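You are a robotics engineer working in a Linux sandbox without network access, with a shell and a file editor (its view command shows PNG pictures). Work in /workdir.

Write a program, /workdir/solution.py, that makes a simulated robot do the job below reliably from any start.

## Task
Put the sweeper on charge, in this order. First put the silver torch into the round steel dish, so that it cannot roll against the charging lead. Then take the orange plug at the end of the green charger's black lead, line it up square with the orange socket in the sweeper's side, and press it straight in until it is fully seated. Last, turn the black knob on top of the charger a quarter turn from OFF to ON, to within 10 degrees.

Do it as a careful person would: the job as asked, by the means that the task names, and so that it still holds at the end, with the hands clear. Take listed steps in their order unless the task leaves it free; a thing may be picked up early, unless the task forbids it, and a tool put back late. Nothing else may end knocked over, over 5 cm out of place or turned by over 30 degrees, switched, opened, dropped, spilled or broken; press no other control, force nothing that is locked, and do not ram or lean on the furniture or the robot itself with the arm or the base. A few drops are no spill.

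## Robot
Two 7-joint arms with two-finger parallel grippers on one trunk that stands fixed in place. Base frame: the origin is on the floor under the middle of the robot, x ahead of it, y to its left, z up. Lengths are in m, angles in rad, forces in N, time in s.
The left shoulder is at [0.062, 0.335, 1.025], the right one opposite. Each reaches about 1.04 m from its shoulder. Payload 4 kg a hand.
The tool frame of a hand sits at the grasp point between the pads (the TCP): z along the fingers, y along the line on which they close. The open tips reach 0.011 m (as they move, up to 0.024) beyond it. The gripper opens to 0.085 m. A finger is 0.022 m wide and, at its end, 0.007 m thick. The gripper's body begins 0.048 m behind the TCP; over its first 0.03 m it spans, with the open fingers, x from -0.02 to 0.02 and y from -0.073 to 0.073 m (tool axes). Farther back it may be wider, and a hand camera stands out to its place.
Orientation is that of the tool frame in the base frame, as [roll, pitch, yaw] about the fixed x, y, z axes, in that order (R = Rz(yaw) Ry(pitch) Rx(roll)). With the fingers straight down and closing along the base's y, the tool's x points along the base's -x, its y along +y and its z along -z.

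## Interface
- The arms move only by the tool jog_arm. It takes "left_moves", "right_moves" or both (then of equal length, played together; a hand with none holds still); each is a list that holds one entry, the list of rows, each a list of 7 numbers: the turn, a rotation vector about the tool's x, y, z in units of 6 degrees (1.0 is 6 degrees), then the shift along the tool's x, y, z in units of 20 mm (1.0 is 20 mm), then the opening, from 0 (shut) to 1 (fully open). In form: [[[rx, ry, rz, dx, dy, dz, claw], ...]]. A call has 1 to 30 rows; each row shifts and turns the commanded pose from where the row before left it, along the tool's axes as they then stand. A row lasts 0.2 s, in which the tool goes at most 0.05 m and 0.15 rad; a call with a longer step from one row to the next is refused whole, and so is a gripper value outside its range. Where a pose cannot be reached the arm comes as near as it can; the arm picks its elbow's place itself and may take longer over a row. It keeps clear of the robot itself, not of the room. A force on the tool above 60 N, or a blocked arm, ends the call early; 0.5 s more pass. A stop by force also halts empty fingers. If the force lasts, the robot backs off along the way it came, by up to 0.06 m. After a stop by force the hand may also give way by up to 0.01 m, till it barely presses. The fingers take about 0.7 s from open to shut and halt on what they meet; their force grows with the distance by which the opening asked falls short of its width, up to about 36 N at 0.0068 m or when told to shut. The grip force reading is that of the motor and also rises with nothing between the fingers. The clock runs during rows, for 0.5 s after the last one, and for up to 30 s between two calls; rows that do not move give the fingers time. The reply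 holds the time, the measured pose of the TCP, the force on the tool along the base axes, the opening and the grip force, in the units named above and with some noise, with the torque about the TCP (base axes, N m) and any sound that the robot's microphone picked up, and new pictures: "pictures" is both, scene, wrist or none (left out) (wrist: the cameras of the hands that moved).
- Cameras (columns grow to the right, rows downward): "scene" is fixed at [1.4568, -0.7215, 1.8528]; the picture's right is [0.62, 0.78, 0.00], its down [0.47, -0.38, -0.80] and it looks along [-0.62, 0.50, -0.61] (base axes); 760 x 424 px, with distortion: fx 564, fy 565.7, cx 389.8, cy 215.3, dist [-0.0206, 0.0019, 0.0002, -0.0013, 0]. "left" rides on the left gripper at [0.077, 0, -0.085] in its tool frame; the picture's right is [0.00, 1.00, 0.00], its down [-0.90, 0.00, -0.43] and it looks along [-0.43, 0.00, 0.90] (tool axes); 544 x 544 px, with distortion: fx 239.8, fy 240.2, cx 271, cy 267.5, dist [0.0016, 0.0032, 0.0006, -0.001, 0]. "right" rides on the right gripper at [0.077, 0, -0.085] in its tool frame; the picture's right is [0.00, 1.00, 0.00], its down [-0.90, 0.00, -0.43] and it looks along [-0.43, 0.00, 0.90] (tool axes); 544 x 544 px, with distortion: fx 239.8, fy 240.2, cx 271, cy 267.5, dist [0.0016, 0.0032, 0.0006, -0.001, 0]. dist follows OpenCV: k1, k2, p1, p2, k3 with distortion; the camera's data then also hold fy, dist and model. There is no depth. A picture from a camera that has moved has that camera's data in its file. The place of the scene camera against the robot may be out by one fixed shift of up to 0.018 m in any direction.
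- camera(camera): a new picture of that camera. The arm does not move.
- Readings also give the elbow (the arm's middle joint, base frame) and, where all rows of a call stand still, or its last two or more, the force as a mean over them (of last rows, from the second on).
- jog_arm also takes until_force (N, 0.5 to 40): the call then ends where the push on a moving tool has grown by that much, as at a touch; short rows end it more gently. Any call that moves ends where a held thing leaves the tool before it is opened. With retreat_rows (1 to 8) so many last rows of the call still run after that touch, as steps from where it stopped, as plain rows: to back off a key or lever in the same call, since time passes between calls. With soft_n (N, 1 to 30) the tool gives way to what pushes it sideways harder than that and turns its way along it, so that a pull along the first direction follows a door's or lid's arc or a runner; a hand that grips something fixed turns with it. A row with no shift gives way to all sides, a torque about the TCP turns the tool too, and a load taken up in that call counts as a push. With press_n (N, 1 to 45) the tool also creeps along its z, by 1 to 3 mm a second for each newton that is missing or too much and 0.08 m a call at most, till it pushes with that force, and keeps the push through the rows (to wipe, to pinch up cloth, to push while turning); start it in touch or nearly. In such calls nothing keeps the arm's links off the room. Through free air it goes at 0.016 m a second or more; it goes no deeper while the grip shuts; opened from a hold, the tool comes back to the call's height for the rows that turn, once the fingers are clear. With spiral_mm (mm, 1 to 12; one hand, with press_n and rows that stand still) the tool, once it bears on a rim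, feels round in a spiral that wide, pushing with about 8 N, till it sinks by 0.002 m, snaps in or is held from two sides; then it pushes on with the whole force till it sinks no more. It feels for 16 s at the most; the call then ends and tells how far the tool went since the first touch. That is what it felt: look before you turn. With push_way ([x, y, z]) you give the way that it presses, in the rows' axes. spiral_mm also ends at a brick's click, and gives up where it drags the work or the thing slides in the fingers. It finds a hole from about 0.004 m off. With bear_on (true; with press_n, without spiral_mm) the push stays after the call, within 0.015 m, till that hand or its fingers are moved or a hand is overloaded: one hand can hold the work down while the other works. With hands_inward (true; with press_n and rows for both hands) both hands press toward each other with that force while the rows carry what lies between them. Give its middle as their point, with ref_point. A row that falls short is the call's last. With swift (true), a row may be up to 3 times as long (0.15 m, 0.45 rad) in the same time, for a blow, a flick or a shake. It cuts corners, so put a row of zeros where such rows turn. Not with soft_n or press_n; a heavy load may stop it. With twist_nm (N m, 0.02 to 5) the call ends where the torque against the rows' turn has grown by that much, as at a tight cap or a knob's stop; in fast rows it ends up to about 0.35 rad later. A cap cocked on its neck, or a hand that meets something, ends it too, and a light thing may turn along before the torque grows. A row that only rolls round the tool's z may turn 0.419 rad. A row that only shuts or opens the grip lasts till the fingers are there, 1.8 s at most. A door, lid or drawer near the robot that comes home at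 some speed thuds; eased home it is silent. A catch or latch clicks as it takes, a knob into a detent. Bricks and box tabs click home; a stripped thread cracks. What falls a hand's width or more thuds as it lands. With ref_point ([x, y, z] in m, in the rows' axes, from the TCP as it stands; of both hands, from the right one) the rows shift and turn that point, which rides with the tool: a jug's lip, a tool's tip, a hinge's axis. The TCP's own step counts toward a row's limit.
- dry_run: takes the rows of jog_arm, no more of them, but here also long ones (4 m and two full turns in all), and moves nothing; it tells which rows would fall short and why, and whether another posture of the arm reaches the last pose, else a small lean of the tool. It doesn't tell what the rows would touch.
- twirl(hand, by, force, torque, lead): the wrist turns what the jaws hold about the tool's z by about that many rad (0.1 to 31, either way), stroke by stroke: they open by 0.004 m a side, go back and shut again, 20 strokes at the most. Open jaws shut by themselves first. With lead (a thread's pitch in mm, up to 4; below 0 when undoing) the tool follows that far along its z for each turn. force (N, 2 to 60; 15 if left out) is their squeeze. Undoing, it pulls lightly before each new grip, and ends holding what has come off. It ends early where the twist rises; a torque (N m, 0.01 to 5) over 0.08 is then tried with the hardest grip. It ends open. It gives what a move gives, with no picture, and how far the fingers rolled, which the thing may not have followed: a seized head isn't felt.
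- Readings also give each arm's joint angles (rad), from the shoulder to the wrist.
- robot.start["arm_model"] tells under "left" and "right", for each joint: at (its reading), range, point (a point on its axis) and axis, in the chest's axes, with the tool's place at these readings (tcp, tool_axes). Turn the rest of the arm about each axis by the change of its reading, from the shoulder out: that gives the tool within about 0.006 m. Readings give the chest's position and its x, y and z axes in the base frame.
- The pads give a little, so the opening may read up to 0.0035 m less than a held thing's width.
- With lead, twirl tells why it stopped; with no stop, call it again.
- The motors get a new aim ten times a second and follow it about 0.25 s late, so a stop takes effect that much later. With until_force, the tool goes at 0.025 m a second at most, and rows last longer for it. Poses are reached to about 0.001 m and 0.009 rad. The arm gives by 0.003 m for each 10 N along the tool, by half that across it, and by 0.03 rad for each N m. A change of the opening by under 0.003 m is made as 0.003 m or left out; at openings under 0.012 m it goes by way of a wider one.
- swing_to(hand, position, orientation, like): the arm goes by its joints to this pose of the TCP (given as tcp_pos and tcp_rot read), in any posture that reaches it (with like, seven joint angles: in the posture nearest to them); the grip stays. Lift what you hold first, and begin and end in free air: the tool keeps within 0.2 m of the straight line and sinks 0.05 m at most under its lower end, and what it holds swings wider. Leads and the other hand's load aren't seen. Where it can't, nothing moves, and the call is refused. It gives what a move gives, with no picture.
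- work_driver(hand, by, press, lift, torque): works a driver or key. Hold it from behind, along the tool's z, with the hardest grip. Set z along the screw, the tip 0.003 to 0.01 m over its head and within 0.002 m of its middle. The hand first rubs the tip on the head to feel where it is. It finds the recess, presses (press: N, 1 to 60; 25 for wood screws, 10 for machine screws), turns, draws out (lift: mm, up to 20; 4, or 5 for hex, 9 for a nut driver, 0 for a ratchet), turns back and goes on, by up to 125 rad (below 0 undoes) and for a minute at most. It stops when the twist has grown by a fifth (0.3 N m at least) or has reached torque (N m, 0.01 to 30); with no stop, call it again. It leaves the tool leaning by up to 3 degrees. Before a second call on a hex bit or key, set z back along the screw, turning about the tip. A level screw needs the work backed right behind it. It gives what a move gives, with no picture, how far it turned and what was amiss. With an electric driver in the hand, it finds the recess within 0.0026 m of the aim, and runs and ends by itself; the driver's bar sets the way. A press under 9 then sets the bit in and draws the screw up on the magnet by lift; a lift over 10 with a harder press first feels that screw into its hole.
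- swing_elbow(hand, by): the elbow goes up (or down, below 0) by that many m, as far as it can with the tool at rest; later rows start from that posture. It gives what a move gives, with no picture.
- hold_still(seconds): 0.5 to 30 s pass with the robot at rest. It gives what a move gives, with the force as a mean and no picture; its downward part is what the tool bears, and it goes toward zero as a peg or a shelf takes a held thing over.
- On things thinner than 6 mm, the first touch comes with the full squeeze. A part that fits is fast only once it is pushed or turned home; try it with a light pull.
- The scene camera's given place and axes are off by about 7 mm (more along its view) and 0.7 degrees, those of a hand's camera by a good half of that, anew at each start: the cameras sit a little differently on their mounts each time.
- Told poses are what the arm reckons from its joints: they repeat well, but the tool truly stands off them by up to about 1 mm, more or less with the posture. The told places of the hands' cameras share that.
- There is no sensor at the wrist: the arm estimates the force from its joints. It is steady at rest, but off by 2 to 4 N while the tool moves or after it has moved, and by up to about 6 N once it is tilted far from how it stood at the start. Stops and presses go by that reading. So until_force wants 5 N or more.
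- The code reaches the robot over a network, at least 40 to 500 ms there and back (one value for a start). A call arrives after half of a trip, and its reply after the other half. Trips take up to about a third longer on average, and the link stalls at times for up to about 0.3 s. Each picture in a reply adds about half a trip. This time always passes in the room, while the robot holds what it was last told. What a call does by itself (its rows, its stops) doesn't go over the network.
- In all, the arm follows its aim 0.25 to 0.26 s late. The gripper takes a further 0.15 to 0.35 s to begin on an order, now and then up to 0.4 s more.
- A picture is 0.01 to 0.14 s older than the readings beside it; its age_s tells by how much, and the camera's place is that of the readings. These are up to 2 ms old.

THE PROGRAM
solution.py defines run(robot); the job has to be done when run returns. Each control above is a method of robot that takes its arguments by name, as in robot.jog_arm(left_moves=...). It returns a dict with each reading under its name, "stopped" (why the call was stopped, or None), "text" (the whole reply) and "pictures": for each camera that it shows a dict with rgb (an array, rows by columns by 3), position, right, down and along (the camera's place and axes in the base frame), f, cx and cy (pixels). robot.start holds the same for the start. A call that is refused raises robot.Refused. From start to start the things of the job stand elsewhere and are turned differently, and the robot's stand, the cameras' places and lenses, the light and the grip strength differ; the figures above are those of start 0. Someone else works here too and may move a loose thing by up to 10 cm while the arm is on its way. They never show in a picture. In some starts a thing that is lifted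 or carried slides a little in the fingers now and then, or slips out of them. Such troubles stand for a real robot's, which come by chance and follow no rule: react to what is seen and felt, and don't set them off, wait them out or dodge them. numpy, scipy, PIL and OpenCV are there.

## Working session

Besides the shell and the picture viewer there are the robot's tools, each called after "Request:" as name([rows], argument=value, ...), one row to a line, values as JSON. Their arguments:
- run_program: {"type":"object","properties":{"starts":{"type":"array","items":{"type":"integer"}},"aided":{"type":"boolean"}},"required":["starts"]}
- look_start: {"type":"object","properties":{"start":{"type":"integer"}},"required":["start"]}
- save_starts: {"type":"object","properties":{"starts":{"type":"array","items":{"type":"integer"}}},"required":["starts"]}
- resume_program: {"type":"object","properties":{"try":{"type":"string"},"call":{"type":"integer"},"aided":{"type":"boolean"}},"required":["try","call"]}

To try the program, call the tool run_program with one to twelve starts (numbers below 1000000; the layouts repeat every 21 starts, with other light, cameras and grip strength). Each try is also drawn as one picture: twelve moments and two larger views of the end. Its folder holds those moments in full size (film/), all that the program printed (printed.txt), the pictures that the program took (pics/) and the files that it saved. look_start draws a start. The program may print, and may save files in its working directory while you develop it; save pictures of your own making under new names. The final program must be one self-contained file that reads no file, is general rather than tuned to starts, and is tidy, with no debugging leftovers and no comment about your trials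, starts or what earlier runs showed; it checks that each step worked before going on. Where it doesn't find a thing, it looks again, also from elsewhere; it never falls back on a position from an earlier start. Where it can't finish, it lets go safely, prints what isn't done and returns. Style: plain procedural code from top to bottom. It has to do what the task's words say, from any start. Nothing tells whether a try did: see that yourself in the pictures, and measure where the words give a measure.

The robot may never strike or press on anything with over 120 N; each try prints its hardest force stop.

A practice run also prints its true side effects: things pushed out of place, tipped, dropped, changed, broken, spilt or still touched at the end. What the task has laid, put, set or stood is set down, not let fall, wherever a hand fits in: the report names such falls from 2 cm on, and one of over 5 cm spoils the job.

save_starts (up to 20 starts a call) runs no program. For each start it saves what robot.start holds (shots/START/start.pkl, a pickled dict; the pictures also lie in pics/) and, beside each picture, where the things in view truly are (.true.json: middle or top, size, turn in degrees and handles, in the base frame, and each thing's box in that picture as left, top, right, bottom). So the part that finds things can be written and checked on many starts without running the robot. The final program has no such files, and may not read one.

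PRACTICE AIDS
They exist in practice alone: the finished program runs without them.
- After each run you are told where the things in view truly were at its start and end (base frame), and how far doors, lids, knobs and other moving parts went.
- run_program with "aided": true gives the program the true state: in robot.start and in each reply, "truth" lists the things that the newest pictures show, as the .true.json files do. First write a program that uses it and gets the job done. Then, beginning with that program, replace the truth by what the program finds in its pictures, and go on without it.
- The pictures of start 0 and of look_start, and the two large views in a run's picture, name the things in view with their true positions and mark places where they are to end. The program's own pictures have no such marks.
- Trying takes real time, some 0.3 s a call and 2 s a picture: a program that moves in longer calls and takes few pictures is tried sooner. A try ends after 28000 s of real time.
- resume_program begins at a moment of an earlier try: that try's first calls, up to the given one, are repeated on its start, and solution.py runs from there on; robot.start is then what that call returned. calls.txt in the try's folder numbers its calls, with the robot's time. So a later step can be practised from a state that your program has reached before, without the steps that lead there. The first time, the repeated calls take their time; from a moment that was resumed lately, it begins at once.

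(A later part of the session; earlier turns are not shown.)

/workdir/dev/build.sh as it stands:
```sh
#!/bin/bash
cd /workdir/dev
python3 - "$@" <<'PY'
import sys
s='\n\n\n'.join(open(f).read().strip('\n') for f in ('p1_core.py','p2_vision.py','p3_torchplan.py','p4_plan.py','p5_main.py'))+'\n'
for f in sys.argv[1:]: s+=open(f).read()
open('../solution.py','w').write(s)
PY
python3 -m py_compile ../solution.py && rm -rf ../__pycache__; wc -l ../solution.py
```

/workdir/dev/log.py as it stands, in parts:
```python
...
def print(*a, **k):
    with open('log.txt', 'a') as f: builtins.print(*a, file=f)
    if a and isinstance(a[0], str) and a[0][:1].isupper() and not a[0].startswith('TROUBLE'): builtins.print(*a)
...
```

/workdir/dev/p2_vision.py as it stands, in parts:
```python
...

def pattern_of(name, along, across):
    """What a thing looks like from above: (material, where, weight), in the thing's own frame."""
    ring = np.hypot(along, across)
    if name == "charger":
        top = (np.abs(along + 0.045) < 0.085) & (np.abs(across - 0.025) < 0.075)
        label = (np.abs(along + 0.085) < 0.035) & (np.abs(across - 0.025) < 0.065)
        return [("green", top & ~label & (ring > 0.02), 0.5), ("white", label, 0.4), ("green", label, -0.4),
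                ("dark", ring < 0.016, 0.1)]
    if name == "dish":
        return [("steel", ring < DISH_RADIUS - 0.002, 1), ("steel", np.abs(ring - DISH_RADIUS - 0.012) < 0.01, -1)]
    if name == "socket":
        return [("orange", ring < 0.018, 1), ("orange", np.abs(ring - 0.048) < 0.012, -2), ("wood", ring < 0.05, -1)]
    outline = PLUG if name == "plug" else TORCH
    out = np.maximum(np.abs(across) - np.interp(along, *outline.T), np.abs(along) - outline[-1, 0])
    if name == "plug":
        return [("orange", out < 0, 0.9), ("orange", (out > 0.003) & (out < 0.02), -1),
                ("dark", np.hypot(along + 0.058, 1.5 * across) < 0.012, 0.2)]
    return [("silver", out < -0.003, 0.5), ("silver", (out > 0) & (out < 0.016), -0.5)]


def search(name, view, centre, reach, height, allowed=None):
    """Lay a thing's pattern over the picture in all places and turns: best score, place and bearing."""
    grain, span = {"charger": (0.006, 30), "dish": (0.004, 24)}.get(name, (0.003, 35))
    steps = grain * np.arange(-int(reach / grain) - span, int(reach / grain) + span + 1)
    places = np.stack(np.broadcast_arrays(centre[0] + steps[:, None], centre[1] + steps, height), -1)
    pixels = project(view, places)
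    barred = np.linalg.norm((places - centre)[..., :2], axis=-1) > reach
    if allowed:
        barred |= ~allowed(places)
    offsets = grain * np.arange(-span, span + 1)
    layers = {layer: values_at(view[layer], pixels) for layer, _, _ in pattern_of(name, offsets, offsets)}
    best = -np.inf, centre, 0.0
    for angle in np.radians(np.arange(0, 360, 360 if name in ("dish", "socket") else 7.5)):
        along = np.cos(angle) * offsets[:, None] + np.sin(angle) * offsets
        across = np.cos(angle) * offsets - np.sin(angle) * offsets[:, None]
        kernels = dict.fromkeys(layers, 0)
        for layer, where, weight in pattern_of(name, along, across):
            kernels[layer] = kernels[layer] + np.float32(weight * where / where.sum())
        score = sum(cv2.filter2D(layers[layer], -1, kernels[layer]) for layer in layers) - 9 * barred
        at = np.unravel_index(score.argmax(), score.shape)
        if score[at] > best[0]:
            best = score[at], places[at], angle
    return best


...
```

```bash
cd /workdir; cat dev/p5_main.py
```

```text
# ---------------------------------------------------------------- looking round

def look_at(target, distance, side=None):
    """Take a hand's camera to a place over the target, if wished toward one side of it, and look."""
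    heading, tilt, spin, low = combinations(np.radians(np.arange(0, 360, 30)), np.radians([5, 20, 35, 50]),
                                            np.radians(np.arange(0, 360, 45)), [0.15, 0.35])
    rot = tool_axes(-np.sin(tilt)[:, None] * level(heading) - np.cos(tilt)[:, None] * UP, level(spin))
    sight = unit(rot[:, :, 2] - low[:, None] * rot[:, :, 0])
    place = target - distance * sight - rot @ [0.077, 0, -0.085]
    worth = -2 * (1 + sight[:, 2]) ** 0.5 - low if side is None else -sight @ level(side) - 2 * (1 + sight[:, 2]) - low
    plans = []
    for hand in HANDS:
        things = obstacles(hand)
        ease = ease_of_pose(hand, place, rot, 0.085, things)
        some = np.argsort(-(ease + worth + rng.uniform(0, 0.1, len(ease))))[:30]
        plans.append(best_course(hand, [(place[some], rot[some], 0.085)], worth[some], things, 8))
    if not best_of(plans):
        raise Trouble("no hand can look there")
    return snap(begin(best_of(plans)))


def other_views(centre):
    """New pictures of a place, one after another, from more and more sides."""
    yield snap("scene")
    if "bench" in now["room"]:
        for side in (None, 0, 2.1, -2.1):
            try:
                yield look_at(centre, 0.32, side)
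            except Trouble as trouble:
                print("Looking round: %s." % trouble)
        for hand in HANDS:
            park(hand)
    else:
        for hand in HANDS:
            for spin in (1.5, 3.0, 4.5):
                travel(hand, now["home"][hand] - np.sign(now["home"][hand][6]) * spin * np.eye(7)[6])
                yield snap(hand)
            park(hand)
    yield snap("scene")


def spotted(name, views, centre, reach, slack=0.0):
    """Look for a thing in these pictures and note where it is; tells whether it was there."""
    see, least = {"charger": (see_charger, 0.66), "socket": (see_socket, 0.6), "dish": (see_dish, 0.6),
                  "torch": (see_torch, 0.66), "plug": (see_plug, 0.6)}[name]
    sightings = []
    for view in views:
        score, place, axis = see(view, centre, reach)
        if score > least - slack:
            sightings.append((score + 0.15 * (view["camera"] in HANDS), place, axis))
    if not sightings:
        return False
    _, place, axis = max(sightings, key=lambda sighting: sighting[0])
    if name == "charger":
        note_charger(place, bearing(axis))
    elif name == "socket":
        note_socket(place)
    elif name == "dish":
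        note_dish(place)
    else:
        note_lying(name, place, axis, TORCH if name == "torch" else PLUG)
    return True


def locate(name, views, centre, reach):
    """Find a thing in the pictures at hand, or else in new ones."""
    if not spotted(name, views, centre, reach):
        if not any(spotted(name, [view], centre, reach + 0.1) for view in other_views(centre)):
            raise Trouble("the %s was not found" % name)


def survey():
    views = [as_view(camera, picture) for camera, picture in now["state"]["pictures"].items()]
    locate("charger", views, np.array([0.6, 0, BENCH_Z]), 0.6)
    corner, rot = now["knob"] * [1, 1, 0] + BENCH_Z * UP, turn(UP * now["angle"])
    locate("socket", views, corner + rot @ [-0.35, 0.5, 0], 0.22)
    for name in ("dish", "torch", "plug"):
        locate(name, views, corner + rot @ [0.15, 0.42, 0], 0.4)


# ---------------------------------------------------------------- taking and letting go

def has_stayed(name, view):
    """Look at a lying thing from close by, where the hand may hide part of it."""
    middle, axis = now[name]
    if spotted(name, [view], middle, 0.05, slack=0.15):
        if np.linalg.norm(now[name][0] - middle) < 0.015 and now[name][1] @ axis > np.cos(0.12):
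            return True
    now[name] = middle, axis
    return False


def holding(hand, name):
    low, high = {"torch": (0.022, 0.036), "plug": (0.02, 0.041)}.get(name, (0, 0))
    return now["width"][hand] == 0 and low < opening(hand) < high


def take(name, hand, legs_now, width, without):
    """Come down on a lying thing, looking anew on the way, and grip it. Gives the poses to go on with."""
    for _ in range(4):
        if not spotted(name, [snap(hand)], now[name][0], 0.13):
            raise Trouble("the %s is not where it was" % name)
        poses = checked(hand, legs_now(), without)
        set_fingers(hand, width)
        go(hand, poses[:2])
        if has_stayed(name, snap(hand)):
            near, grip, *onward = checked(hand, legs_now()[1:], without)
            go(hand, [near])
            if not glide(hand, [grip], 0.004, until_force=9):
                set_fingers(hand, 0)
                rest(hand, 3)
                if holding(hand, name):
                    now["trail"] = [pose(hand)]
                    return onward
                set_fingers(hand, width)
            go(hand, [near], 0.01)
        go(hand, poses[:1])
        set_fingers(hand, 0.085)
    raise Trouble("the %s could not be taken" % name)


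def carry(hand, name, goal, step=0.015):
    stopped = glide(hand, [goal], step)
    if not holding(hand, name):
        raise Trouble("the %s slipped out of the fingers" % name)
    if stopped:
        raise Trouble("the hand was stopped with the %s (%s)" % (name, stopped))
    now["trail"].append(goal)


def back_off(hand):
    """Open the fingers and draw the hand back out of whatever it is near."""
    set_fingers(hand, max(0.05, opening(hand)))
    place, rot = pose(hand)
    ways = unit(np.array([-rot[:, 2] + 0.3 * UP, -rot[:, 2], -rot[:, 2] + UP, UP]))
    legs = [(*drawn_in(hand, place + 0.08 * ways, np.tile(rot, (4, 1, 1))), 0.05)]
    things = obstacles(hand, without=("torch", "hollow", "plug", "knob"))
    ease, _ = rehearse(hand, np.tile(joints(hand), (4, 1)), legs, things)
    glide(hand, [(legs[0][0][np.argmax(ease - 0.2 * np.arange(4))], rot)], 0.015, until_force=15)


def recover(hand, name, trouble):
    """After a mishap: set a thing that is still held down where it was taken, and get clear."""
    print("Trying again, since %s." % trouble)
    if holding(hand, name) and not glide(hand, now["trail"][:0:-1], 0.015, until_force=20):
        glide(hand, now["trail"][:1], 0.003, until_force=6)
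    back_off(hand)


# ---------------------------------------------------------------- the torch

def bare_bench(views, torch):
    """A test that tells for places whether the pictures show free bench all round them."""
    around = np.vstack([np.zeros(3), 0.02 * level(np.arange(6) * np.pi / 3), 0.04 * level(np.arange(10) * np.pi / 5)])

    def is_bare(places):
        points = places[..., None, :] * [1, 1, 0] + around + BENCH_Z * UP
        wood = np.max([values_at(view["wood"], project(view, points)) for view in views], 0)
        own = distance_to(rod(torch[0] - 0.085 * torch[1], torch[0] + 0.085 * torch[1], 0), points) < 0.05
        return np.all(((wood > 0.3) | own) & on_bench(points), -1)

    return is_bare


def torch_is_stowed():
    """One of its ends has to be inside the rim, and its middle well so."""
    middle, axis = now["torch"]
    line = middle + np.outer([TORCH[0, 0], 0, TORCH[-1, 0]], axis)
    tail, middle, head = np.linalg.norm((line - now["dish"])[:, :2], axis=1)
    return min(tail, head) < DISH_RADIUS - 0.002 and middle < 0.6 * DISH_RADIUS


def dish_has_stayed(view):
    """Look for the dish's rim under the held torch, and note where it is now."""
    before = now["dish"]
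    middle, share = see_rim(view, before)
    if share > 0.27:
        note_dish(middle)
    elif not spotted("dish", [view], before, 0.13):
        if values_at(view["clear"], project(view, before + circle(DISH_RADIUS))).mean() > 0.25:
            raise Trouble("the dish is not where it was")
    return np.linalg.norm(now["dish"] - before) < 0.005


def pass_rim(hand, grip, over):
    """Carry the torch to a pose over the dish, but higher by as much as its head hangs down in the fingers."""
    def carry_above(place, rot):
        carry(hand, "torch", *checked(hand, [(*drawn_in(hand, place + rise * UP, rot), 0.03)], ("torch", "hollow")))

    held, (start, rot), shares = in_tool(*grip), pose(hand), np.linspace(0, 1, 21)[:, None]
    places, rots = start + shares * (over[0] - start), turn(shares * turn_between(rot, over[1])) @ rot
    ends = np.array([places, places + rots @ (held[0] + TORCH[-1, 0] * held[1])])
    near = np.linalg.norm((ends - now["dish"])[..., :2], axis=-1).min(0) < DISH_RADIUS + 0.045
    rise = 0.3 * (TORCH_BALANCE - grip[0])
    for _ in range(4):
        carry_above(places[near.argmax()], rots[near.argmax()])
        lack = DISH_RIM_Z + 0.018 - see_held_torch(snap(hand), held, grip[0])
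        if lack < 0.012:
            return carry_above(*over)
        rise += lack
        if rise > 0.11:
            break
    raise Trouble("the torch hangs too low in the fingers")


def lay_torch(hand, plan):
    """Bring the torch over its goal, lower it till it bears, and let go."""
    for _ in range(3):
        goals = dish_goals() if plan["into_dish"] else tuple(x[None] for x in plan["goal"])
        things = obstacles(hand, without=("torch", "hollow"))
        rating, roll = (x[:, 0] for x in rate_laying(hand, goals, plan["grip"][None], things, plan["into_dish"]))
        worth = 0.3 * rating - 0.5 * np.abs(roll) - 0.3 * np.abs(wrapped(bearing(goals[1]) - bearing(plan["goal"][1])))
        legs = lay_legs(hand, np.tile(plan["grip"], (len(roll), 1)).T, goals, roll, plan["into_dish"])
        best, (over, near, down, away) = best_from_here(hand, legs, worth, things)
        if not plan["into_dish"]:
            carry(hand, "torch", over)
            break
        pass_rim(hand, plan["grip"], over)
        if dish_has_stayed(snap(hand)):
            break
    if not glide(hand, [near], 0.004, until_force=7):
        glide(hand, [(down[0] - 0.006 * UP, down[1])], 0.0015, until_force=5)
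    set_fingers(hand, 0.044)
    note_lying("torch", goals[0][best], goals[1][best], TORCH)
    go(hand, [away], 0.015)


def move_torch(hand, plan):
    """Take the torch and lay it where the plan has it."""
    def legs_now():
        return take_legs(hand, now["torch"], plan["grip"], plan["skew"], plan["roll"], plan["into_dish"])

    without = ("torch",) if lies_on_bench(now["torch"]) else ("torch", "hollow")
    lifted, = take("torch", hand, legs_now, 0.046 if abs(plan["roll"]) > 0.1 else 0.056, without)
    carry(hand, "torch", lifted, 0.01)
    lay_torch(hand, plan)


def shove_torch(hand, plan):
    """Ease the torch along the bench with the shut fingers."""
    over, near, down, shoved, risen = checked(hand, shove_legs(hand, *plan["shove"]), ("torch",))
    set_fingers(hand, 0)
    go(hand, [over, near])
    if glide(hand, [down], 0.004, until_force=7):
        go(hand, [near, over], 0.015)
    else:
        glide(hand, [shoved], 0.003, until_force=9)
        go(hand, [risen], 0.015)


def stow_torch():
    """Lay the torch in the dish. Where no hand can do that in one go, first turn or shift it on the bench."""
    turned = False
    for variety in (0, 0, 0, 0, 0.2, 0.3, 0.4, 0.5, 0.6, 0.7, 0.8, 0.8):
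        view = look_at((now["torch"][0] + now["dish"]) / 2, 0.32)
        locate("dish", [view], now["dish"], 0.13)
        locate("torch", [view], now["torch"][0], 0.2)
        if torch_is_stowed():
            return
        plan = plan_into_dish(now["torch"], variety)
        if not plan or (plan["score"] < -0.6 and not turned):
            is_bare = bare_bench([view, snap("scene")], now["torch"])
            plan = plan_turn_on_bench(now["torch"], is_bare, variety) or plan or plan_shove()
        try:
            if "shove" in plan:
                shove_torch(begin(plan), plan)
            else:
                move_torch(begin(plan), plan)
                turned = not plan["into_dish"]
        except Trouble as trouble:
            recover(plan["hand"], "torch", trouble)
    raise Trouble("the torch does not lie in the dish")


# ---------------------------------------------------------------- the plug

def nose_offset(hand, held):
    """Where the tip of the plug's nose is, counted from the middle of the socket's rim."""
    place, rot = pose(hand)
    return place + rot @ (held[0] + PLUG[-1, 0] * held[1]) - now["socket"]


def line_up(hand, held, heading, heights):
    """Come down over the socket in steps, measuring plug and socket in the same pictures."""
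    views = []
    for height in heights:
        goal, = checked(hand, [(*over_socket(held, heading, height), 0.036)], ("plug", "socket"))
        carry(hand, "plug", goal, 0.01)
        views.append(snap(hand))
        held = see_held_plug(views[-1], held)
        rim, share = measure_socket(views)
        if share < 0.5:
            raise Trouble("the socket was not seen under the plug")
        note_socket(rim)
    return held


def enter_socket(hand, held, heading, aim):
    """Set the nose just over a place beside the socket's middle and lower it gently; tells whether it went in."""
    place, rot = over_socket(held, heading, 0.003)
    carry(hand, "plug", (place + aim, rot), 0.004)
    for _ in range(3):
        miss = (nose_offset(hand, held) - aim) * [1, 1, 0]
        if np.linalg.norm(miss) > 0.0005:
            nudge(hand, -miss, 0.002)
    nudge(hand, -0.013 * UP, 0.001, until_force=5)
    return nose_offset(hand, held)[2] < -0.005


def find_bore(hand, held, heading):
    """Bring the nose into the socket. Where it meets the rim, lift it, look again and try a little to one side."""
    held = line_up(hand, held, heading, (0.04, 0.025, 0.01))
    ahead, aside = level(heading), level(heading + np.pi / 2)
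    for far, side in (0, 0), (0, 0), (-2, 0), (2, 0), (1, 1.5), (-1, -1.5), (1, -1.5), (-1, 1.5), (4, 0), (-4, 0):
        if enter_socket(hand, held, heading, 0.001 * (far * ahead + side * aside)):
            return held
        nudge(hand, 0.006 * UP, 0.003)
        held = line_up(hand, held, heading, (0.012,))
    raise Trouble("the plug did not go into the socket")


def press_home(hand, held):
    """Press the plug straight down till it snaps in. Without that sound, try it with a light pull."""
    for push in (20, 32):
        nudge(hand, -(SEAT_DEPTH + nose_offset(hand, held)[2] + 0.0008 * push) * UP, 0.0015, until_force=push)
        if heard("snap", "click"):
            return
    if not nudge(hand, 0.008 * UP, 0.001, until_force=7):
        raise Trouble("the plug did not latch")
    nudge(hand, -0.012 * UP, 0.001, until_force=20)


def plug_depth(hand):
    """Let go of the plug and see from a step back how deep it stands in the socket."""
    set_fingers(hand, 0.052)
    place, rot = pose(hand)
    for rise in (0, 0.02, 0.04):
        glide(hand, [(place - 0.09 * rot[:, 2] + rise * UP, rot)], 0.015)
        depth = see_plug_in_socket(snap(hand))
        if depth:
            break
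    return depth


def seat_plug(hand, held, heading):
    """Press the plug home, and again where it does not show the full depth; then rise clear of its lead."""
    press_home(hand, held)
    depth = plug_depth(hand)
    for _ in range(2):
        if 0.008 < depth < SEAT_DEPTH - 0.0015:
            glide(hand, [over_socket(held, heading, -depth)], 0.005, until_force=9)
            set_fingers(hand, 0)
            rest(hand, 3)
            press_home(hand, held)
            depth = plug_depth(hand)
    nudge(hand, over_lead(heading), 0.02, until_force=15)
    note_plugged_in()
    if depth < SEAT_DEPTH - 0.003:
        raise Trouble("the plug did not stay in the socket")


def plug_in():
    for _ in range(6):
        plan = plan_plug()
        hand, heading, held = plan["hand"], plan["heading"], plug_in_tool(plan["lean"])

        def legs_now():
            return plug_legs(hand, plan["lean"], heading, plan["skew"])

        try:
            begin(plan)
            for goal in take("plug", hand, legs_now, 0.06, ("plug", "socket"))[:3]:
                carry(hand, "plug", goal)
                held = see_held_plug(snap(hand), held)
            seat_plug(hand, find_bore(hand, held, heading), heading)
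            return
        except Trouble as trouble:
            recover(hand, "plug", trouble)
        locate("plug", [look_at(now["plug"][0], 0.32)], now["plug"][0], 0.25)
    raise Trouble("the plug is not in the socket")


# ---------------------------------------------------------------- the knob

def twist_knob(hand, pointer, goal, flip):
    """Pinch the knob's ridge, turn it from one bearing to the other, and rise again."""
    over, grip, _, _ = checked(hand, knob_legs(pointer, goal, flip), ("knob",))
    set_fingers(hand, 0.03)
    go(hand, [over])
    if glide(hand, [grip], 0.004, until_force=9):
        raise Trouble("the fingers met the knob")
    set_fingers(hand, 0)
    rest(hand, 3)
    if not 0.006 < opening(hand) < 0.014:
        raise Trouble("the fingers missed the knob's ridge")
    jog(hand, [(UP * wrapped(pointer - goal) / 24, np.zeros(3))] * 24, twist_nm=1.0)
    set_fingers(hand, 0.03)
    nudge(hand, 0.05 * UP, 0.015)
    set_fingers(hand, 0.085)


def switch_on():
    """ON lies a quarter turn clockwise from OFF, where the pointer faces the label. Tells whether the lamp lit."""
    def on():
        return now["angle"] + np.pi / 2

    pointer = on() + np.pi / 2
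    for _ in range(5):
        plan = plan_knob(pointer, on())
        hand = plan["hand"]
        try:
            view = snap(begin(plan))
            pointer = see_pointer(view)
            if abs(wrapped(pointer - on())) > KNOB_SLACK:
                twist_knob(hand, pointer, on(), plan["flip"])
                view = snap(hand)
                pointer = see_pointer(view)
            if abs(wrapped(pointer - on())) <= KNOB_SLACK:
                return lamp_is_lit(view)
        except Trouble as trouble:
            recover(hand, "knob", trouble)
    raise Trouble("the knob does not point to ON")


# ---------------------------------------------------------------- the job

def run(robot):
    start = robot.start
    now.clear()
    now.update(robot=robot, state=start, room={}, width=dict.fromkeys(HANDS, 0.085), backlit={}, mount_share={},
               mount=dict.fromkeys(("scene", *HANDS), np.zeros(3)),
               arms={hand: read_arm(start["arm_model"][hand], np.array(start["chest position"])) for hand in HANDS})
    now["home"] = {hand: joints(hand) for hand in HANDS}
    left_to_do = ["torch into the dish", "plug into the socket", "knob to ON"]
    try:
        survey()
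        stow_torch()
        left_to_do.pop(0)
        plug_in()
        left_to_do.pop(0)
        if switch_on():
            print("The sweeper is on charge.")
        else:
            print("Not done: the knob is at ON, but the charger's lamp stays dark.")
    except Trouble as trouble:
        print("Not done: %s, since %s." % ("; ".join(left_to_do), trouble))
    for hand in HANDS:
        try:
            park(hand)
        except Trouble as trouble:
            print("The %s arm stays where it is, since %s." % (hand, trouble))
```

```bash
cd /workdir; python3 - <<'E'
import ast,re
src=open('solution.py').read()
t=ast.parse(src)
defs=[n.name for n in t.body if isinstance(n,(ast.FunctionDef,ast.ClassDef))]
consts=[x.id for n in t.body if isinstance(n,ast.Assign) for tg in n.targets for x in ast.walk(tg) if isinstance(x,ast.Name)]
for d in defs+consts:
    c=len(re.findall(r'\b'+d+r'\b',src))
    if c<2: print('unused',d)
import collections
print([k for k,v in collections.Counter(defs).items() if v>1])
for f in t.body:
    if isinstance(f,ast.FunctionDef):
        st={n.id for n in ast.walk(f) if isinstance(n,ast.Name) and isinstance(n.ctx,ast.Store)}|{a.arg for n in ast.walk(f) if isinstance(n,ast.arguments) for a in n.args}
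        ld={n.id for n in ast.walk(f) if isinstance(n,ast.Name) and isinstance(n.ctx,ast.Load)}
        u=[x for x in st-ld if x!='_']
        if u: print('unused local',f.name,u)
        s=st&set(defs)
        if s: print('shadow',f.name,s)
print([i+1 for i,l in enumerate(src.splitlines()) if len(l)>120])
E
python3 -m pyflakes solution.py 2>&1 | head
```

```text
[]
shadow pattern_of {'ring'}
[]
python3.13: No module named pyflakes
```

```bash
cd /workdir; python3 - <<'E'
p='dev/p2_vision.py'
s=open(p).read()
a=s.index('def pattern_of'); b=s.index('def search')
body=s[a:b]
import re
body=re.sub(r'\bring\b','away',body)
s=s[:a]+body+s[b:]
open(p,'w').write(s)
print(body)
E
dev/build.sh; awk 'length>120' solution.py; cp solution.py dev/final_v2.py
```

```text
def pattern_of(name, along, across):
    """What a thing looks like from above: (material, where, weight), in the thing's own frame."""
    away = np.hypot(along, across)
    if name == "charger":
        top = (np.abs(along + 0.045) < 0.085) & (np.abs(across - 0.025) < 0.075)
        label = (np.abs(along + 0.085) < 0.035) & (np.abs(across - 0.025) < 0.065)
        return [("green", top & ~label & (away > 0.02), 0.5), ("white", label, 0.4), ("green", label, -0.4),
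                ("dark", away < 0.016, 0.1)]
    if name == "dish":
        return [("steel", away < DISH_RADIUS - 0.002, 1), ("steel", np.abs(away - DISH_RADIUS - 0.012) < 0.01, -1)]
    if name == "socket":
        return [("orange", away < 0.018, 1), ("orange", np.abs(away - 0.048) < 0.012, -2), ("wood", away < 0.05, -1)]
    outline = PLUG if name == "plug" else TORCH
    out = np.maximum(np.abs(across) - np.interp(along, *outline.T), np.abs(along) - outline[-1, 0])
    if name == "plug":
        return [("orange", out < 0, 0.9), ("orange", (out > 0.003) & (out < 0.02), -1),
                ("dark", np.hypot(along + 0.058, 1.5 * across) < 0.012, 0.2)]
    return [("silver", out < -0.003, 0.5), ("silver", (out > 0) & (out < 0.016), -0.5)]



1827 ../solution.py
```

Request:
run_program(starts=[53,54,55,56,57,58,59,60,61,62,63,64])

```text
start 53: the program ran to its end; ended at 217 s after 93 calls; force stops 0; side effects: none; picture: runs/032_start53/film.png
truly, at the start (base frame, m): torch middle [0.841, -0.151, 0.922], turned 21.0 degrees; steel parts dish middle [0.961, -0.008, 0.921], turned 145.0 degrees; orange charge plug middle [0.689, 0.109, 0.918], turned -45.0 degrees; orange charge socket middle [0.568, 0.405, 0.859], turned -45.0 degrees; charger switch middle [0.431, -0.212, 1.01], turned to 0.0 degrees (shut 0.0, open 90.0); charger cord middle [0.593, -0.041, 0.905]
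truly, at the end (base frame, m): torch middle [0.936, -0.012, 0.952], turned 10.0 degrees; steel parts dish middle [0.961, -0.008, 0.921], turned 145.0 degrees; orange charge plug middle [0.559, 0.396, 0.891], turned 130.0 degrees; orange charge socket middle [0.568, 0.405, 0.859], turned -45.0 degrees; charger switch middle [0.432, -0.212, 1.01], turned to 90.0 degrees (shut 0.0, open 90.0); charger cord middle [0.603, 0.126, 0.931]
truly, parts that move: charger switch turns from 0 (shut) to 90 (open) degrees: 0 at the start, 0 to 90 on the way, 90 at the end; red parking brake lever turns from 0 (shut) to 100 (open) degrees: -0 at the start, -0 to -0 on the way, -0 at the end; left drive lever turns from 0 (shut) to 12 (open) degrees: 0.1 at the start, 0.1 to 0.1 on the way, 0.1 at the end; outlet flap turns from 0 (shut) to 85 (open) degrees: -0 at the start, -0 to -0 on the way, -0 at the end
The sweeper is on charge.

start 54: the program ran to its end; ended at 170 s after 73 calls; force stops 0; side effects: none; picture: runs/032_start54/film.png
truly, at the start (base frame, m): torch middle [0.864, -0.144, 0.922], turned 162.0 degrees; steel parts dish middle [0.926, 0.007, 0.921], turned -45.0 degrees; orange charge plug middle [0.689, 0.109, 0.918], turned -45.0 degrees; orange charge socket middle [0.568, 0.405, 0.859], turned -45.0 degrees; charger switch middle [0.431, -0.212, 1.01], turned to 0.0 degrees (shut 0.0, open 90.0); measuring jug middle [0.594, -0.339, 0.972], turned 55.0 degrees; charger cord middle [0.593, -0.041, 0.905]
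truly, at the end (base frame, m): torch middle [0.955, 0.005, 0.953], turned 179.0 degrees; steel parts dish middle [0.926, 0.007, 0.921], turned -45.0 degrees; orange charge plug middle [0.558, 0.396, 0.891], turned 133.0 degrees; orange charge socket middle [0.568, 0.405, 0.859], turned -45.0 degrees; charger switch middle [0.432, -0.212, 1.01], turned to 90.0 degrees (shut 0.0, open 90.0); charger cord middle [0.604, 0.126, 0.931]; measuring jug middle [0.594, -0.339, 0.972], turned 55.0 degrees
truly, parts that move: charger switch turns from 0 (shut) to 90 (open) degrees: 0 at the start, 0 to 90 on the way, 90 at the end; red parking brake lever turns from 0 (shut) to 100 (open) degrees: -0 at the start, -0 to -0 on the way, -0 at the end; left drive lever turns from 0 (shut) to 12 (open) degrees: 0.1 at the start, 0.1 to 0.1 on the way, 0.1 at the end; outlet flap turns from 0 (shut) to 85 (open) degrees: -0 at the start, -0 to -0 on the way, -0 at the end
The sweeper is on charge.

start 55: the program ran to its end; ended at 199 s after 75 calls; force stops 0; side effects: none; picture: runs/032_start55/film.png
truly, at the start (base frame, m): torch middle [0.865, -0.19, 0.922], turned -36.0 degrees; steel parts dish middle [0.921, -0.04, 0.921], turned 121.0 degrees; orange charge plug middle [0.689, 0.039, 0.918], turned -45.0 degrees; orange charge socket middle [0.568, 0.335, 0.859], turned -45.0 degrees; charger switch middle [0.431, -0.282, 1.01], turned to 0.0 degrees (shut 0.0, open 90.0); sweeper key middle [0.594, 0.439, 1.165], turned -45.0 degrees; blue horn button middle [0.63, 0.409, 1.155], slid to -0.0 (shut 0.0, open 0.004); key switch middle [0.594, 0.439, 1.145], turned to 0.0 degrees (shut 0.0, open 60.0); red parking brake lever middle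 [0.522, 0.518, 1.167], turned to -0.0 degrees (shut 0.0, open 100.0); charger cord middle [0.593, -0.112, 0.905]; measuring jug middle [0.594, -0.41, 0.972], turned 55.0 degrees
truly, at the end (base frame, m): torch middle [0.897, -0.037, 0.952], turned 0.0 degrees; steel parts dish middle [0.921, -0.04, 0.921], turned 121.0 degrees; orange charge plug middle [0.558, 0.325, 0.891], turned 132.0 degrees; orange charge socket middle [0.568, 0.335, 0.859], turned -45.0 degrees; charger switch middle [0.432, -0.282, 1.01], turned to 90.0 degrees (shut 0.0, open 90.0); sweeper key middle [0.594, 0.439, 1.165], turned -45.0 degrees; charger cord middle [0.604, 0.055, 0.931]; blue horn button middle [0.63, 0.409, 1.155], slid to -0.0 (shut 0.0, open 0.004); key switch middle [0.594, 0.439, 1.145], turned to 0.0 degrees (shut 0.0, open 60.0); red parking brake lever middle [0.522, 0.518, 1.167], turned to -0.0 degrees (shut 0.0, open 100.0); measuring jug middle [0.594, -0.41, 0.972], turned 55.0 degrees
truly, parts that move: charger switch turns from 0 (shut) to 90 (open) degrees: 0 at the start, 0 to 90 on the way, 90 at the end; blue horn button slides from 0 (shut) to 4 (open) mm: -0 at the start, -0 to -0 on the way, -0 at the end; key switch turns from 0 (shut) to 60 (open) degrees: 0 at the start, 0 to 0 on the way, 0 at the end; red parking brake lever turns from 0 (shut) to 100 (open) degrees: -0 at the start, -0 to -0 on the way, -0 at the end; left cab door turns from 0 (shut) to 100 (open) degrees: 0 at the start, 0 to 0 on the way, 0 at the end; left drive lever turns from 0 (shut) to 12 (open) degrees: 0.1 at the start, 0.1 to 0.1 on the way, 0.1 at the end; outlet flap turns from 0 (shut) to 85 (open) degrees: -0 at the start, -0 to -0 on the way, -0 at the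 end
The sweeper is on charge.

start 56: the program ran to its end; ended at 266 s after 114 calls; force stops 0; side effects: none; picture: runs/032_start56/film.png
truly, at the start (base frame, m): torch middle [0.899, -0.138, 0.922], turned 138.0 degrees; steel parts dish middle [0.926, 0.007, 0.921], turned -45.0 degrees; orange charge plug middle [0.689, 0.109, 0.918], turned -45.0 degrees; orange charge socket middle [0.568, 0.405, 0.859], turned -45.0 degrees; charger switch middle [0.431, -0.212, 1.01], turned to 0.0 degrees (shut 0.0, open 90.0); measuring jug middle [0.594, -0.339, 0.972], turned 55.0 degrees; charger cord middle [0.593, -0.041, 0.905]
truly, at the end (base frame, m): torch middle [0.95, 0.017, 0.95], turned -178.0 degrees; steel parts dish middle [0.926, 0.007, 0.921], turned -45.0 degrees; orange charge plug middle [0.559, 0.396, 0.891], turned 132.0 degrees; orange charge socket middle [0.568, 0.405, 0.859], turned -45.0 degrees; charger switch middle [0.432, -0.212, 1.01], turned to 90.0 degrees (shut 0.0, open 90.0); charger cord middle [0.604, 0.126, 0.931]; measuring jug middle [0.594, -0.339, 0.972], turned 55.0 degrees
truly, parts that move: charger switch turns from 0 (shut) to 90 (open) degrees: 0 at the start, 0 to 90 on the way, 90 at the end; left cab door turns from 0 (shut) to 100 (open) degrees: 0 at the start, 0 to 0 on the way, 0 at the end; blue horn button slides from 0 (shut) to 4 (open) mm: -0 at the start, -0 to -0 on the way, -0 at the end; red parking brake lever turns from 0 (shut) to 100 (open) degrees: -0 at the start, -0 to -0 on the way, -0 at the end; left drive lever turns from 0 (shut) to 12 (open) degrees: 0.1 at the start, 0.1 to 0.1 on the way, 0.1 at the end; outlet flap turns from 0 (shut) to 85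 (open) degrees: -0 at the start, -0 to -0 on the way, -0 at the end
Trying again, since the torch slipped out of the fingers.
The sweeper is on charge.

start 57: the program ran to its end; ended at 275 s after 122 calls; force stops 0; side effects: none; picture: runs/032_start57/film.png
truly, at the start (base frame, m): torch middle [0.87, -0.203, 0.922], turned 49.0 degrees; steel parts dish middle [0.941, -0.019, 0.921], turned 130.0 degrees; orange charge plug middle [0.689, 0.109, 0.918], turned -45.0 degrees; orange charge socket middle [0.568, 0.405, 0.859], turned -45.0 degrees; charger switch middle [0.431, -0.212, 1.01], turned to 0.0 degrees (shut 0.0, open 90.0); measuring jug middle [0.594, -0.339, 0.972], turned 55.0 degrees; charger cord middle [0.593, -0.041, 0.905]
truly, at the end (base frame, m): torch middle [0.911, -0.028, 0.953], turned 20.0 degrees; steel parts dish middle [0.941, -0.019, 0.921], turned 130.0 degrees; orange charge plug middle [0.559, 0.396, 0.891], turned 132.0 degrees; orange charge socket middle [0.568, 0.405, 0.859], turned -45.0 degrees; charger switch middle [0.432, -0.212, 1.01], turned to 90.0 degrees (shut 0.0, open 90.0); charger cord middle [0.604, 0.126, 0.931]; measuring jug middle [0.594, -0.339, 0.972], turned 55.0 degrees
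truly, parts that move: charger switch turns from 0 (shut) to 90 (open) degrees: 0 at the start, 0 to 90 on the way, 90 at the end; blue horn button slides from 0 (shut) to 4 (open) mm: -0 at the start, -0 to -0 on the way, -0 at the end; key switch turns from 0 (shut) to 60 (open) degrees: 0 at the start, 0 to 0 on the way, 0 at the end; red parking brake lever turns from 0 (shut) to 100 (open) degrees: -0 at the start, -0 to -0 on the way, -0 at the end; left drive lever turns from 0 (shut) to 12 (open) degrees: 0.1 at the start, 0.1 to 0.1 on the way, 0.1 at the end; outlet flap turns from 0 (shut) to 85 (open) degrees: -0 at the start, -0 to -0 on the way, -0 at the end
Trying again, since the right arm has no free way from where it stands.
Trying again, since the torch slipped out of the fingers.
The sweeper is on charge.

start 58: the program ran to its end; ended at 431 s after 173 calls; force stops 0; side effects: none; picture: runs/032_start58/film.png
truly, at the start (base frame, m): torch middle [0.839, -0.092, 0.922], turned 144.0 degrees; steel parts dish middle [0.938, 0.015, 0.921], turned 125.0 degrees; orange charge plug middle [0.654, 0.145, 0.918], turned -45.0 degrees; orange charge socket middle [0.532, 0.441, 0.859], turned -45.0 degrees; charger switch middle [0.396, -0.176, 1.01], turned to 0.0 degrees (shut 0.0, open 90.0); measuring jug middle [0.559, -0.304, 0.972], turned 55.0 degrees; charger cord middle [0.557, -0.006, 0.905]
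truly, at the end (base frame, m): torch middle [0.969, 0.019, 0.946], turned -170.0 degrees; steel parts dish middle [0.938, 0.015, 0.921], turned 125.0 degrees; orange charge plug middle [0.523, 0.432, 0.891], turned -171.0 degrees; orange charge socket middle [0.532, 0.441, 0.859], turned -45.0 degrees; charger switch middle [0.396, -0.176, 1.01], turned to 89.2 degrees (shut 0.0, open 90.0); charger cord middle [0.575, 0.177, 0.936]; measuring jug middle [0.559, -0.304, 0.972], turned 55.0 degrees
truly, parts that move: charger switch turns from 0 (shut) to 90 (open) degrees: 0 at the start, 0 to 89.2 on the way, 89.2 at the end; blue horn button slides from 0 (shut) to 4 (open) mm: -0 at the start, -0 to -0 on the way, -0 at the end; red parking brake lever turns from 0 (shut) to 100 (open) degrees: -0 at the start, -0 to -0 on the way, -0 at the end; left drive lever turns from 0 (shut) to 12 (open) degrees: 0.1 at the start, 0.1 to 0.1 on the way, 0.1 at the end; outlet flap turns from 0 (shut) to 85 (open) degrees: -0 at the start, -0 to -0 on the way, -0 at the end
Trying again, since the left arm has no free way from where it stands.
Trying again, since the torch slipped out of the fingers.
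Trying again, since the torch slipped out of the fingers.
Trying again, since the right arm has no free way from where it stands.
Trying again, since the right arm has no free way from where it stands.
The sweeper is on charge.

start 59: the program ran to its end; ended at 207 s after 91 calls; force stops 0; side effects: none; picture: runs/032_start59/film.png
truly, at the start (base frame, m): torch middle [0.869, -0.101, 0.922], turned -37.0 degrees; steel parts dish middle [0.938, 0.033, 0.921], turned 129.0 degrees; orange charge plug middle [0.689, 0.109, 0.918], turned -45.0 degrees; orange charge socket middle [0.568, 0.405, 0.859], turned -45.0 degrees; charger switch middle [0.431, -0.212, 1.01], turned to 0.0 degrees (shut 0.0, open 90.0); measuring jug middle [0.594, -0.339, 0.972], turned 55.0 degrees; charger cord middle [0.593, -0.041, 0.905]
truly, at the end (base frame, m): torch middle [0.913, 0.034, 0.951], turned -2.0 degrees; steel parts dish middle [0.938, 0.033, 0.921], turned 129.0 degrees; orange charge plug middle [0.558, 0.396, 0.891], turned 133.0 degrees; orange charge socket middle [0.568, 0.405, 0.859], turned -45.0 degrees; charger switch middle [0.432, -0.212, 1.01], turned to 90.0 degrees (shut 0.0, open 90.0); charger cord middle [0.604, 0.126, 0.931]; measuring jug middle [0.594, -0.339, 0.972], turned 55.0 degrees
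truly, parts that move: charger switch turns from 0 (shut) to 90 (open) degrees: 0 at the start, 0 to 90 on the way, 90 at the end; red parking brake lever turns from 0 (shut) to 100 (open) degrees: -0 at the start, -0 to -0 on the way, -0 at the end; left drive lever turns from 0 (shut) to 12 (open) degrees: 0.1 at the start, 0.1 to 0.1 on the way, 0.1 at the end; outlet flap turns from 0 (shut) to 85 (open) degrees: -0 at the start, -0 to -0 on the way, -0 at the end
Trying again, since the torch slipped out of the fingers.
The sweeper is on charge.

start 60: the program ran to its end; ended at 217 s after 89 calls; force stops 0; side effects: none; picture: runs/032_start60/film.png
truly, at the start (base frame, m): torch middle [0.72, 0.47, 0.922], turned 90.0 degrees; steel parts dish middle [0.767, 0.668, 0.921], turned -66.0 degrees; orange charge plug middle [0.46, 0.565, 0.918], turned 0.0 degrees; orange charge socket middle [0.165, 0.688, 0.859], turned 0.0 degrees; charger switch middle [0.504, 0.155, 1.01], turned to 0.0 degrees (shut 0.0, open 90.0); charger cord middle [0.498, 0.39, 0.905]
truly, at the end (base frame, m): torch middle [0.748, 0.651, 0.947], turned 48.0 degrees; steel parts dish middle [0.767, 0.668, 0.921], turned -66.0 degrees; orange charge plug middle [0.165, 0.675, 0.891], turned -141.0 degrees; orange charge socket middle [0.165, 0.688, 0.859], turned 0.0 degrees; charger switch middle [0.505, 0.156, 1.01], turned to 90.0 degrees (shut 0.0, open 90.0); charger cord middle [0.386, 0.528, 0.938]
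truly, parts that move: charger switch turns from 0 (shut) to 90 (open) degrees: 0 at the start, 0 to 90 on the way, 90 at the end; left drive lever turns from 0 (shut) to 12 (open) degrees: 0.1 at the start, 0.1 to 0.1 on the way, 0.1 at the end
Trying again, since the torch slipped out of the fingers.
The sweeper is on charge.

start 61: the program ran to its end; ended at 319 s after 117 calls; force stops 0; side effects: none; picture: runs/032_start61/film.png
truly, at the start (base frame, m): torch middle [0.886, -0.169, 0.922], turned -71.0 degrees; steel parts dish middle [0.993, -0.023, 0.921], turned -46.0 degrees; orange charge plug middle [0.689, 0.109, 0.918], turned -45.0 degrees; orange charge socket middle [0.568, 0.405, 0.859], turned -45.0 degrees; charger switch middle [0.431, -0.212, 1.01], turned to 0.0 degrees (shut 0.0, open 90.0); measuring jug middle [0.594, -0.339, 0.972], turned 55.0 degrees; charger cord middle [0.593, -0.041, 0.905]
truly, at the end (base frame, m): torch middle [0.969, -0.024, 0.951], turned 7.0 degrees; steel parts dish middle [0.993, -0.023, 0.921], turned -46.0 degrees; orange charge plug middle [0.559, 0.396, 0.891], turned 132.0 degrees; orange charge socket middle [0.568, 0.405, 0.859], turned -45.0 degrees; charger switch middle [0.432, -0.212, 1.01], turned to 90.0 degrees (shut 0.0, open 90.0); charger cord middle [0.603, 0.126, 0.931]; measuring jug middle [0.594, -0.339, 0.972], turned 55.0 degrees
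truly, parts that move: charger switch turns from 0 (shut) to 90 (open) degrees: 0 at the start, 0 to 90 on the way, 90 at the end; red parking brake lever turns from 0 (shut) to 100 (open) degrees: -0 at the start, -0 to -0 on the way, -0 at the end; left drive lever turns from 0 (shut) to 12 (open) degrees: 0.1 at the start, 0.1 to 0.1 on the way, 0.1 at the end; outlet flap turns from 0 (shut) to 85 (open) degrees: -0 at the start, -0 to -0 on the way, -0 at the end; left cab door turns from 0 (shut) to 100 (open) degrees: 0 at the start, 0 to 0 on the way, 0 at the end
Trying again, since the torch slipped out of the fingers.
The sweeper is on charge.

start 62: the program ran to its end; ended at 230 s after 85 calls; force stops 0; side effects: none; picture: runs/032_start62/film.png
truly, at the start (base frame, m): torch middle [0.863, -0.173, 0.922], turned -7.0 degrees; steel parts dish middle [0.967, -0.02, 0.921], turned -132.0 degrees; orange charge plug middle [0.689, 0.109, 0.918], turned -45.0 degrees; orange charge socket middle [0.568, 0.405, 0.859], turned -45.0 degrees; charger switch middle [0.431, -0.212, 1.01], turned to 0.0 degrees (shut 0.0, open 90.0); measuring jug middle [0.594, -0.339, 0.972], turned 55.0 degrees; sweeper key middle [0.594, 0.509, 1.165], turned -45.0 degrees; blue horn button middle [0.631, 0.48, 1.155], slid to -0.0 (shut 0.0, open 0.004); key switch middle [0.594, 0.509, 1.145], turned to 0.0 degrees (shut 0.0, open 60.0); charger cord middle [0.593, -0.041, 0.905]
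truly, at the end (base frame, m): torch middle [0.943, -0.016, 0.95], turned -6.0 degrees; steel parts dish middle [0.969, -0.018, 0.921], turned -129.0 degrees; orange charge plug middle [0.559, 0.396, 0.891], turned 134.0 degrees; orange charge socket middle [0.568, 0.405, 0.859], turned -45.0 degrees; charger switch middle [0.432, -0.212, 1.01], turned to 89.6 degrees (shut 0.0, open 90.0); charger cord middle [0.604, 0.126, 0.931]; measuring jug middle [0.594, -0.339, 0.972], turned 55.0 degrees; sweeper key middle [0.594, 0.509, 1.165], turned -45.0 degrees; blue horn button middle [0.631, 0.48, 1.155], slid to -0.0 (shut 0.0, open 0.004); key switch middle [0.594, 0.509, 1.145], turned to 0.0 degrees (shut 0.0, open 60.0)
truly, parts that move: charger switch turns from 0 (shut) to 90 (open) degrees: 0 at the start, 0 to 89.6 on the way, 89.6 at the end; blue horn button slides from 0 (shut) to 4 (open) mm: -0 at the start, -0 to -0 on the way, -0 at the end; key switch turns from 0 (shut) to 60 (open) degrees: 0 at the start, 0 to 0 on the way, 0 at the end; red parking brake lever turns from 0 (shut) to 100 (open) degrees: -0 at the start, -0 to -0 on the way, -0 at the end; left drive lever turns from 0 (shut) to 12 (open) degrees: 0.1 at the start, 0.1 to 0.1 on the way, 0.1 at the end; outlet flap turns from 0 (shut) to 85 (open) degrees: -0 at the start, -0 to -0 on the way, -0 at the end
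The sweeper is on charge.

start 63: the program ran to its end; ended at 203 s after 90 calls; force stops 0; side effects: none; picture: runs/032_start63/film.png
truly, at the start (base frame, m): torch middle [0.902, -0.158, 0.922], turned -56.0 degrees; steel parts dish middle [0.969, 0.003, 0.921], turned -49.0 degrees; orange charge plug middle [0.725, 0.074, 0.918], turned -45.0 degrees; orange charge socket middle [0.603, 0.37, 0.859], turned -45.0 degrees; charger switch middle [0.466, -0.247, 1.01], turned to 0.0 degrees (shut 0.0, open 90.0); sweeper key middle [0.629, 0.474, 1.165], turned -45.0 degrees
truly, at the end (base frame, m): torch middle [0.944, 0.005, 0.952], turned -10.0 degrees; steel parts dish middle [0.969, 0.003, 0.921], turned -49.0 degrees; orange charge plug middle [0.594, 0.361, 0.891], turned 132.0 degrees; orange charge socket middle [0.603, 0.37, 0.859], turned -45.0 degrees; charger switch middle [0.467, -0.247, 1.01], turned to 89.9 degrees (shut 0.0, open 90.0); charger cord middle [0.639, 0.091, 0.931]; sweeper key middle [0.629, 0.474, 1.165], turned -45.0 degrees
truly, parts that move: charger switch turns from 0 (shut) to 90 (open) degrees: 0 at the start, 0 to 89.9 on the way, 89.9 at the end; red parking brake lever turns from 0 (shut) to 100 (open) degrees: -0 at the start, -0 to -0 on the way, -0 at the end; left cab door turns from 0 (shut) to 100 (open) degrees: 0 at the start, 0 to 0 on the way, 0 at the end; left drive lever turns from 0 (shut) to 12 (open) degrees: 0.1 at the start, 0.1 to 0.1 on the way, 0.1 at the end; outlet flap turns from 0 (shut) to 85 (open) degrees: -0 at the start, -0 to -0 on the way, -0 at the end
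The sweeper is on charge.

start 64: the program ran to its end; ended at 179 s after 72 calls; force stops 0; side effects: none; picture: runs/032_start64/film.png
truly, at the start (base frame, m): torch middle [0.863, -0.105, 0.922], turned -62.0 degrees; steel parts dish middle [0.959, 0.055, 0.921], turned 44.0 degrees; orange charge plug middle [0.689, 0.18, 0.918], turned -45.0 degrees; orange charge socket middle [0.568, 0.476, 0.859], turned -45.0 degrees; charger switch middle [0.431, -0.141, 1.01], turned to 0.0 degrees (shut 0.0, open 90.0)
truly, at the end (base frame, m): torch middle [0.932, 0.064, 0.952], turned -22.0 degrees; steel parts dish middle [0.959, 0.055, 0.921], turned 44.0 degrees; orange charge plug middle [0.559, 0.467, 0.891], turned 134.0 degrees; orange charge socket middle [0.568, 0.476, 0.859], turned -45.0 degrees; charger switch middle [0.432, -0.141, 1.01], turned to 90.0 degrees (shut 0.0, open 90.0); charger cord middle [0.604, 0.197, 0.931]
truly, parts that move: charger switch turns from 0 (shut) to 90 (open) degrees: 0 at the start, 0 to 90 on the way, 90 at the end; red parking brake lever turns from 0 (shut) to 100 (open) degrees: -0 at the start, -0 to -0 on the way, -0 at the end; left drive lever turns from 0 (shut) to 12 (open) degrees: 0.1 at the start, 0.1 to 0.1 on the way, 0.1 at the end; outlet flap turns from 0 (shut) to 85 (open) degrees: -0 at the start, -0 to -0 on the way, -0 at the end
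The sweeper is on charge.
```

```bash
cd /workdir; ls runs/032_start58; head -c 1500 runs/032_start56/calls.txt; echo; wc -l runs/032_start5*/calls.txt
```

```text
calls.txt
film
film.png
pics
printed.txt
solution.py
1 15.1 s swing_to
2 15.2 s camera
3 27.1 s swing_to
4 30.0 s swing_to
5 32.8 s swing_to
6 36.0 s swing_to
7 39.2 s swing_to
8 39.4 s camera
9 41.6 s jog_arm
10 43.4 s jog_arm
11 43.5 s camera
12 45.9 s jog_arm
13 48.9 s jog_arm
14 50.7 s jog_arm
15 51.9 s jog_arm
16 53.3 s jog_arm
17 55.1 s jog_arm
18 59.0 s jog_arm
19 61.0 s jog_arm
20 64.3 s swing_to
21 64.4 s camera
22 66.7 s camera
23 71.5 s swing_to
24 71.6 s camera
25 74.2 s jog_arm
26 75.8 s jog_arm
27 76.0 s camera
28 78.5 s jog_arm
29 81.3 s jog_arm
30 83.1 s jog_arm
31 84.3 s jog_arm
32 85.5 s jog_arm
33 87.6 s jog_arm
34 89.0 s jog_arm
35 91.5 s jog_arm
36 93.1 s jog_arm
37 95.0 s jog_arm
38 96.9 s jog_arm
39 99.9 s swing_to
40 100.0 s camera
41 105.8 s swing_to
42 105.9 s camera
43 107.9 s jog_arm
44 109.5 s jog_arm
45 109.6 s camera
46 110.8 s jog_arm
47 113.6 s jog_arm
48 115.5 s jog_arm
49 116.7 s jog_arm
50 118.5 s jog_arm
51 120.0 s jog_arm
52 120.1 s camera
53 123.0 s jog_arm
54 123.2 s camera
55 126.0 s jog_arm
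56 127.6 s jog_arm
57 129.4 s jog_arm
58 131.4 s jog_arm
59 134.3 s swing_to
60 137.0 s swing_to
61 139.5 s swing_to
62 142.0 s swing_to
63 151.5 s swing_to
64 151.6 s camera
65 160.8 s swing_to
66 163.6 s swing_to
67 166.4 s swing_to
68 169.2 s swing_to
69 169.3 s camera
70 171.2 s jog_arm
71 173.0 s jog_arm
72 173.1 s camera
73 174.2 s jog_arm
74 177.0 s jog_arm
75 178.6 s jog_arm
76 179.8 s jog_arm
77 181.3 s jog_arm
78 181.4 s camera
79 186.3 s jog_arm
80 186.4 s camera
81 191.4 s jog_arm
82 191.
   93 runs/032_start53/calls.txt
   73 runs/032_start54/calls.txt
   74 runs/032_start55/calls.txt
  114 runs/032_start56/calls.txt
  122 runs/032_start57/calls.txt
  173 runs/032_start58/calls.txt
   91 runs/032_start59/calls.txt
  740 total
```

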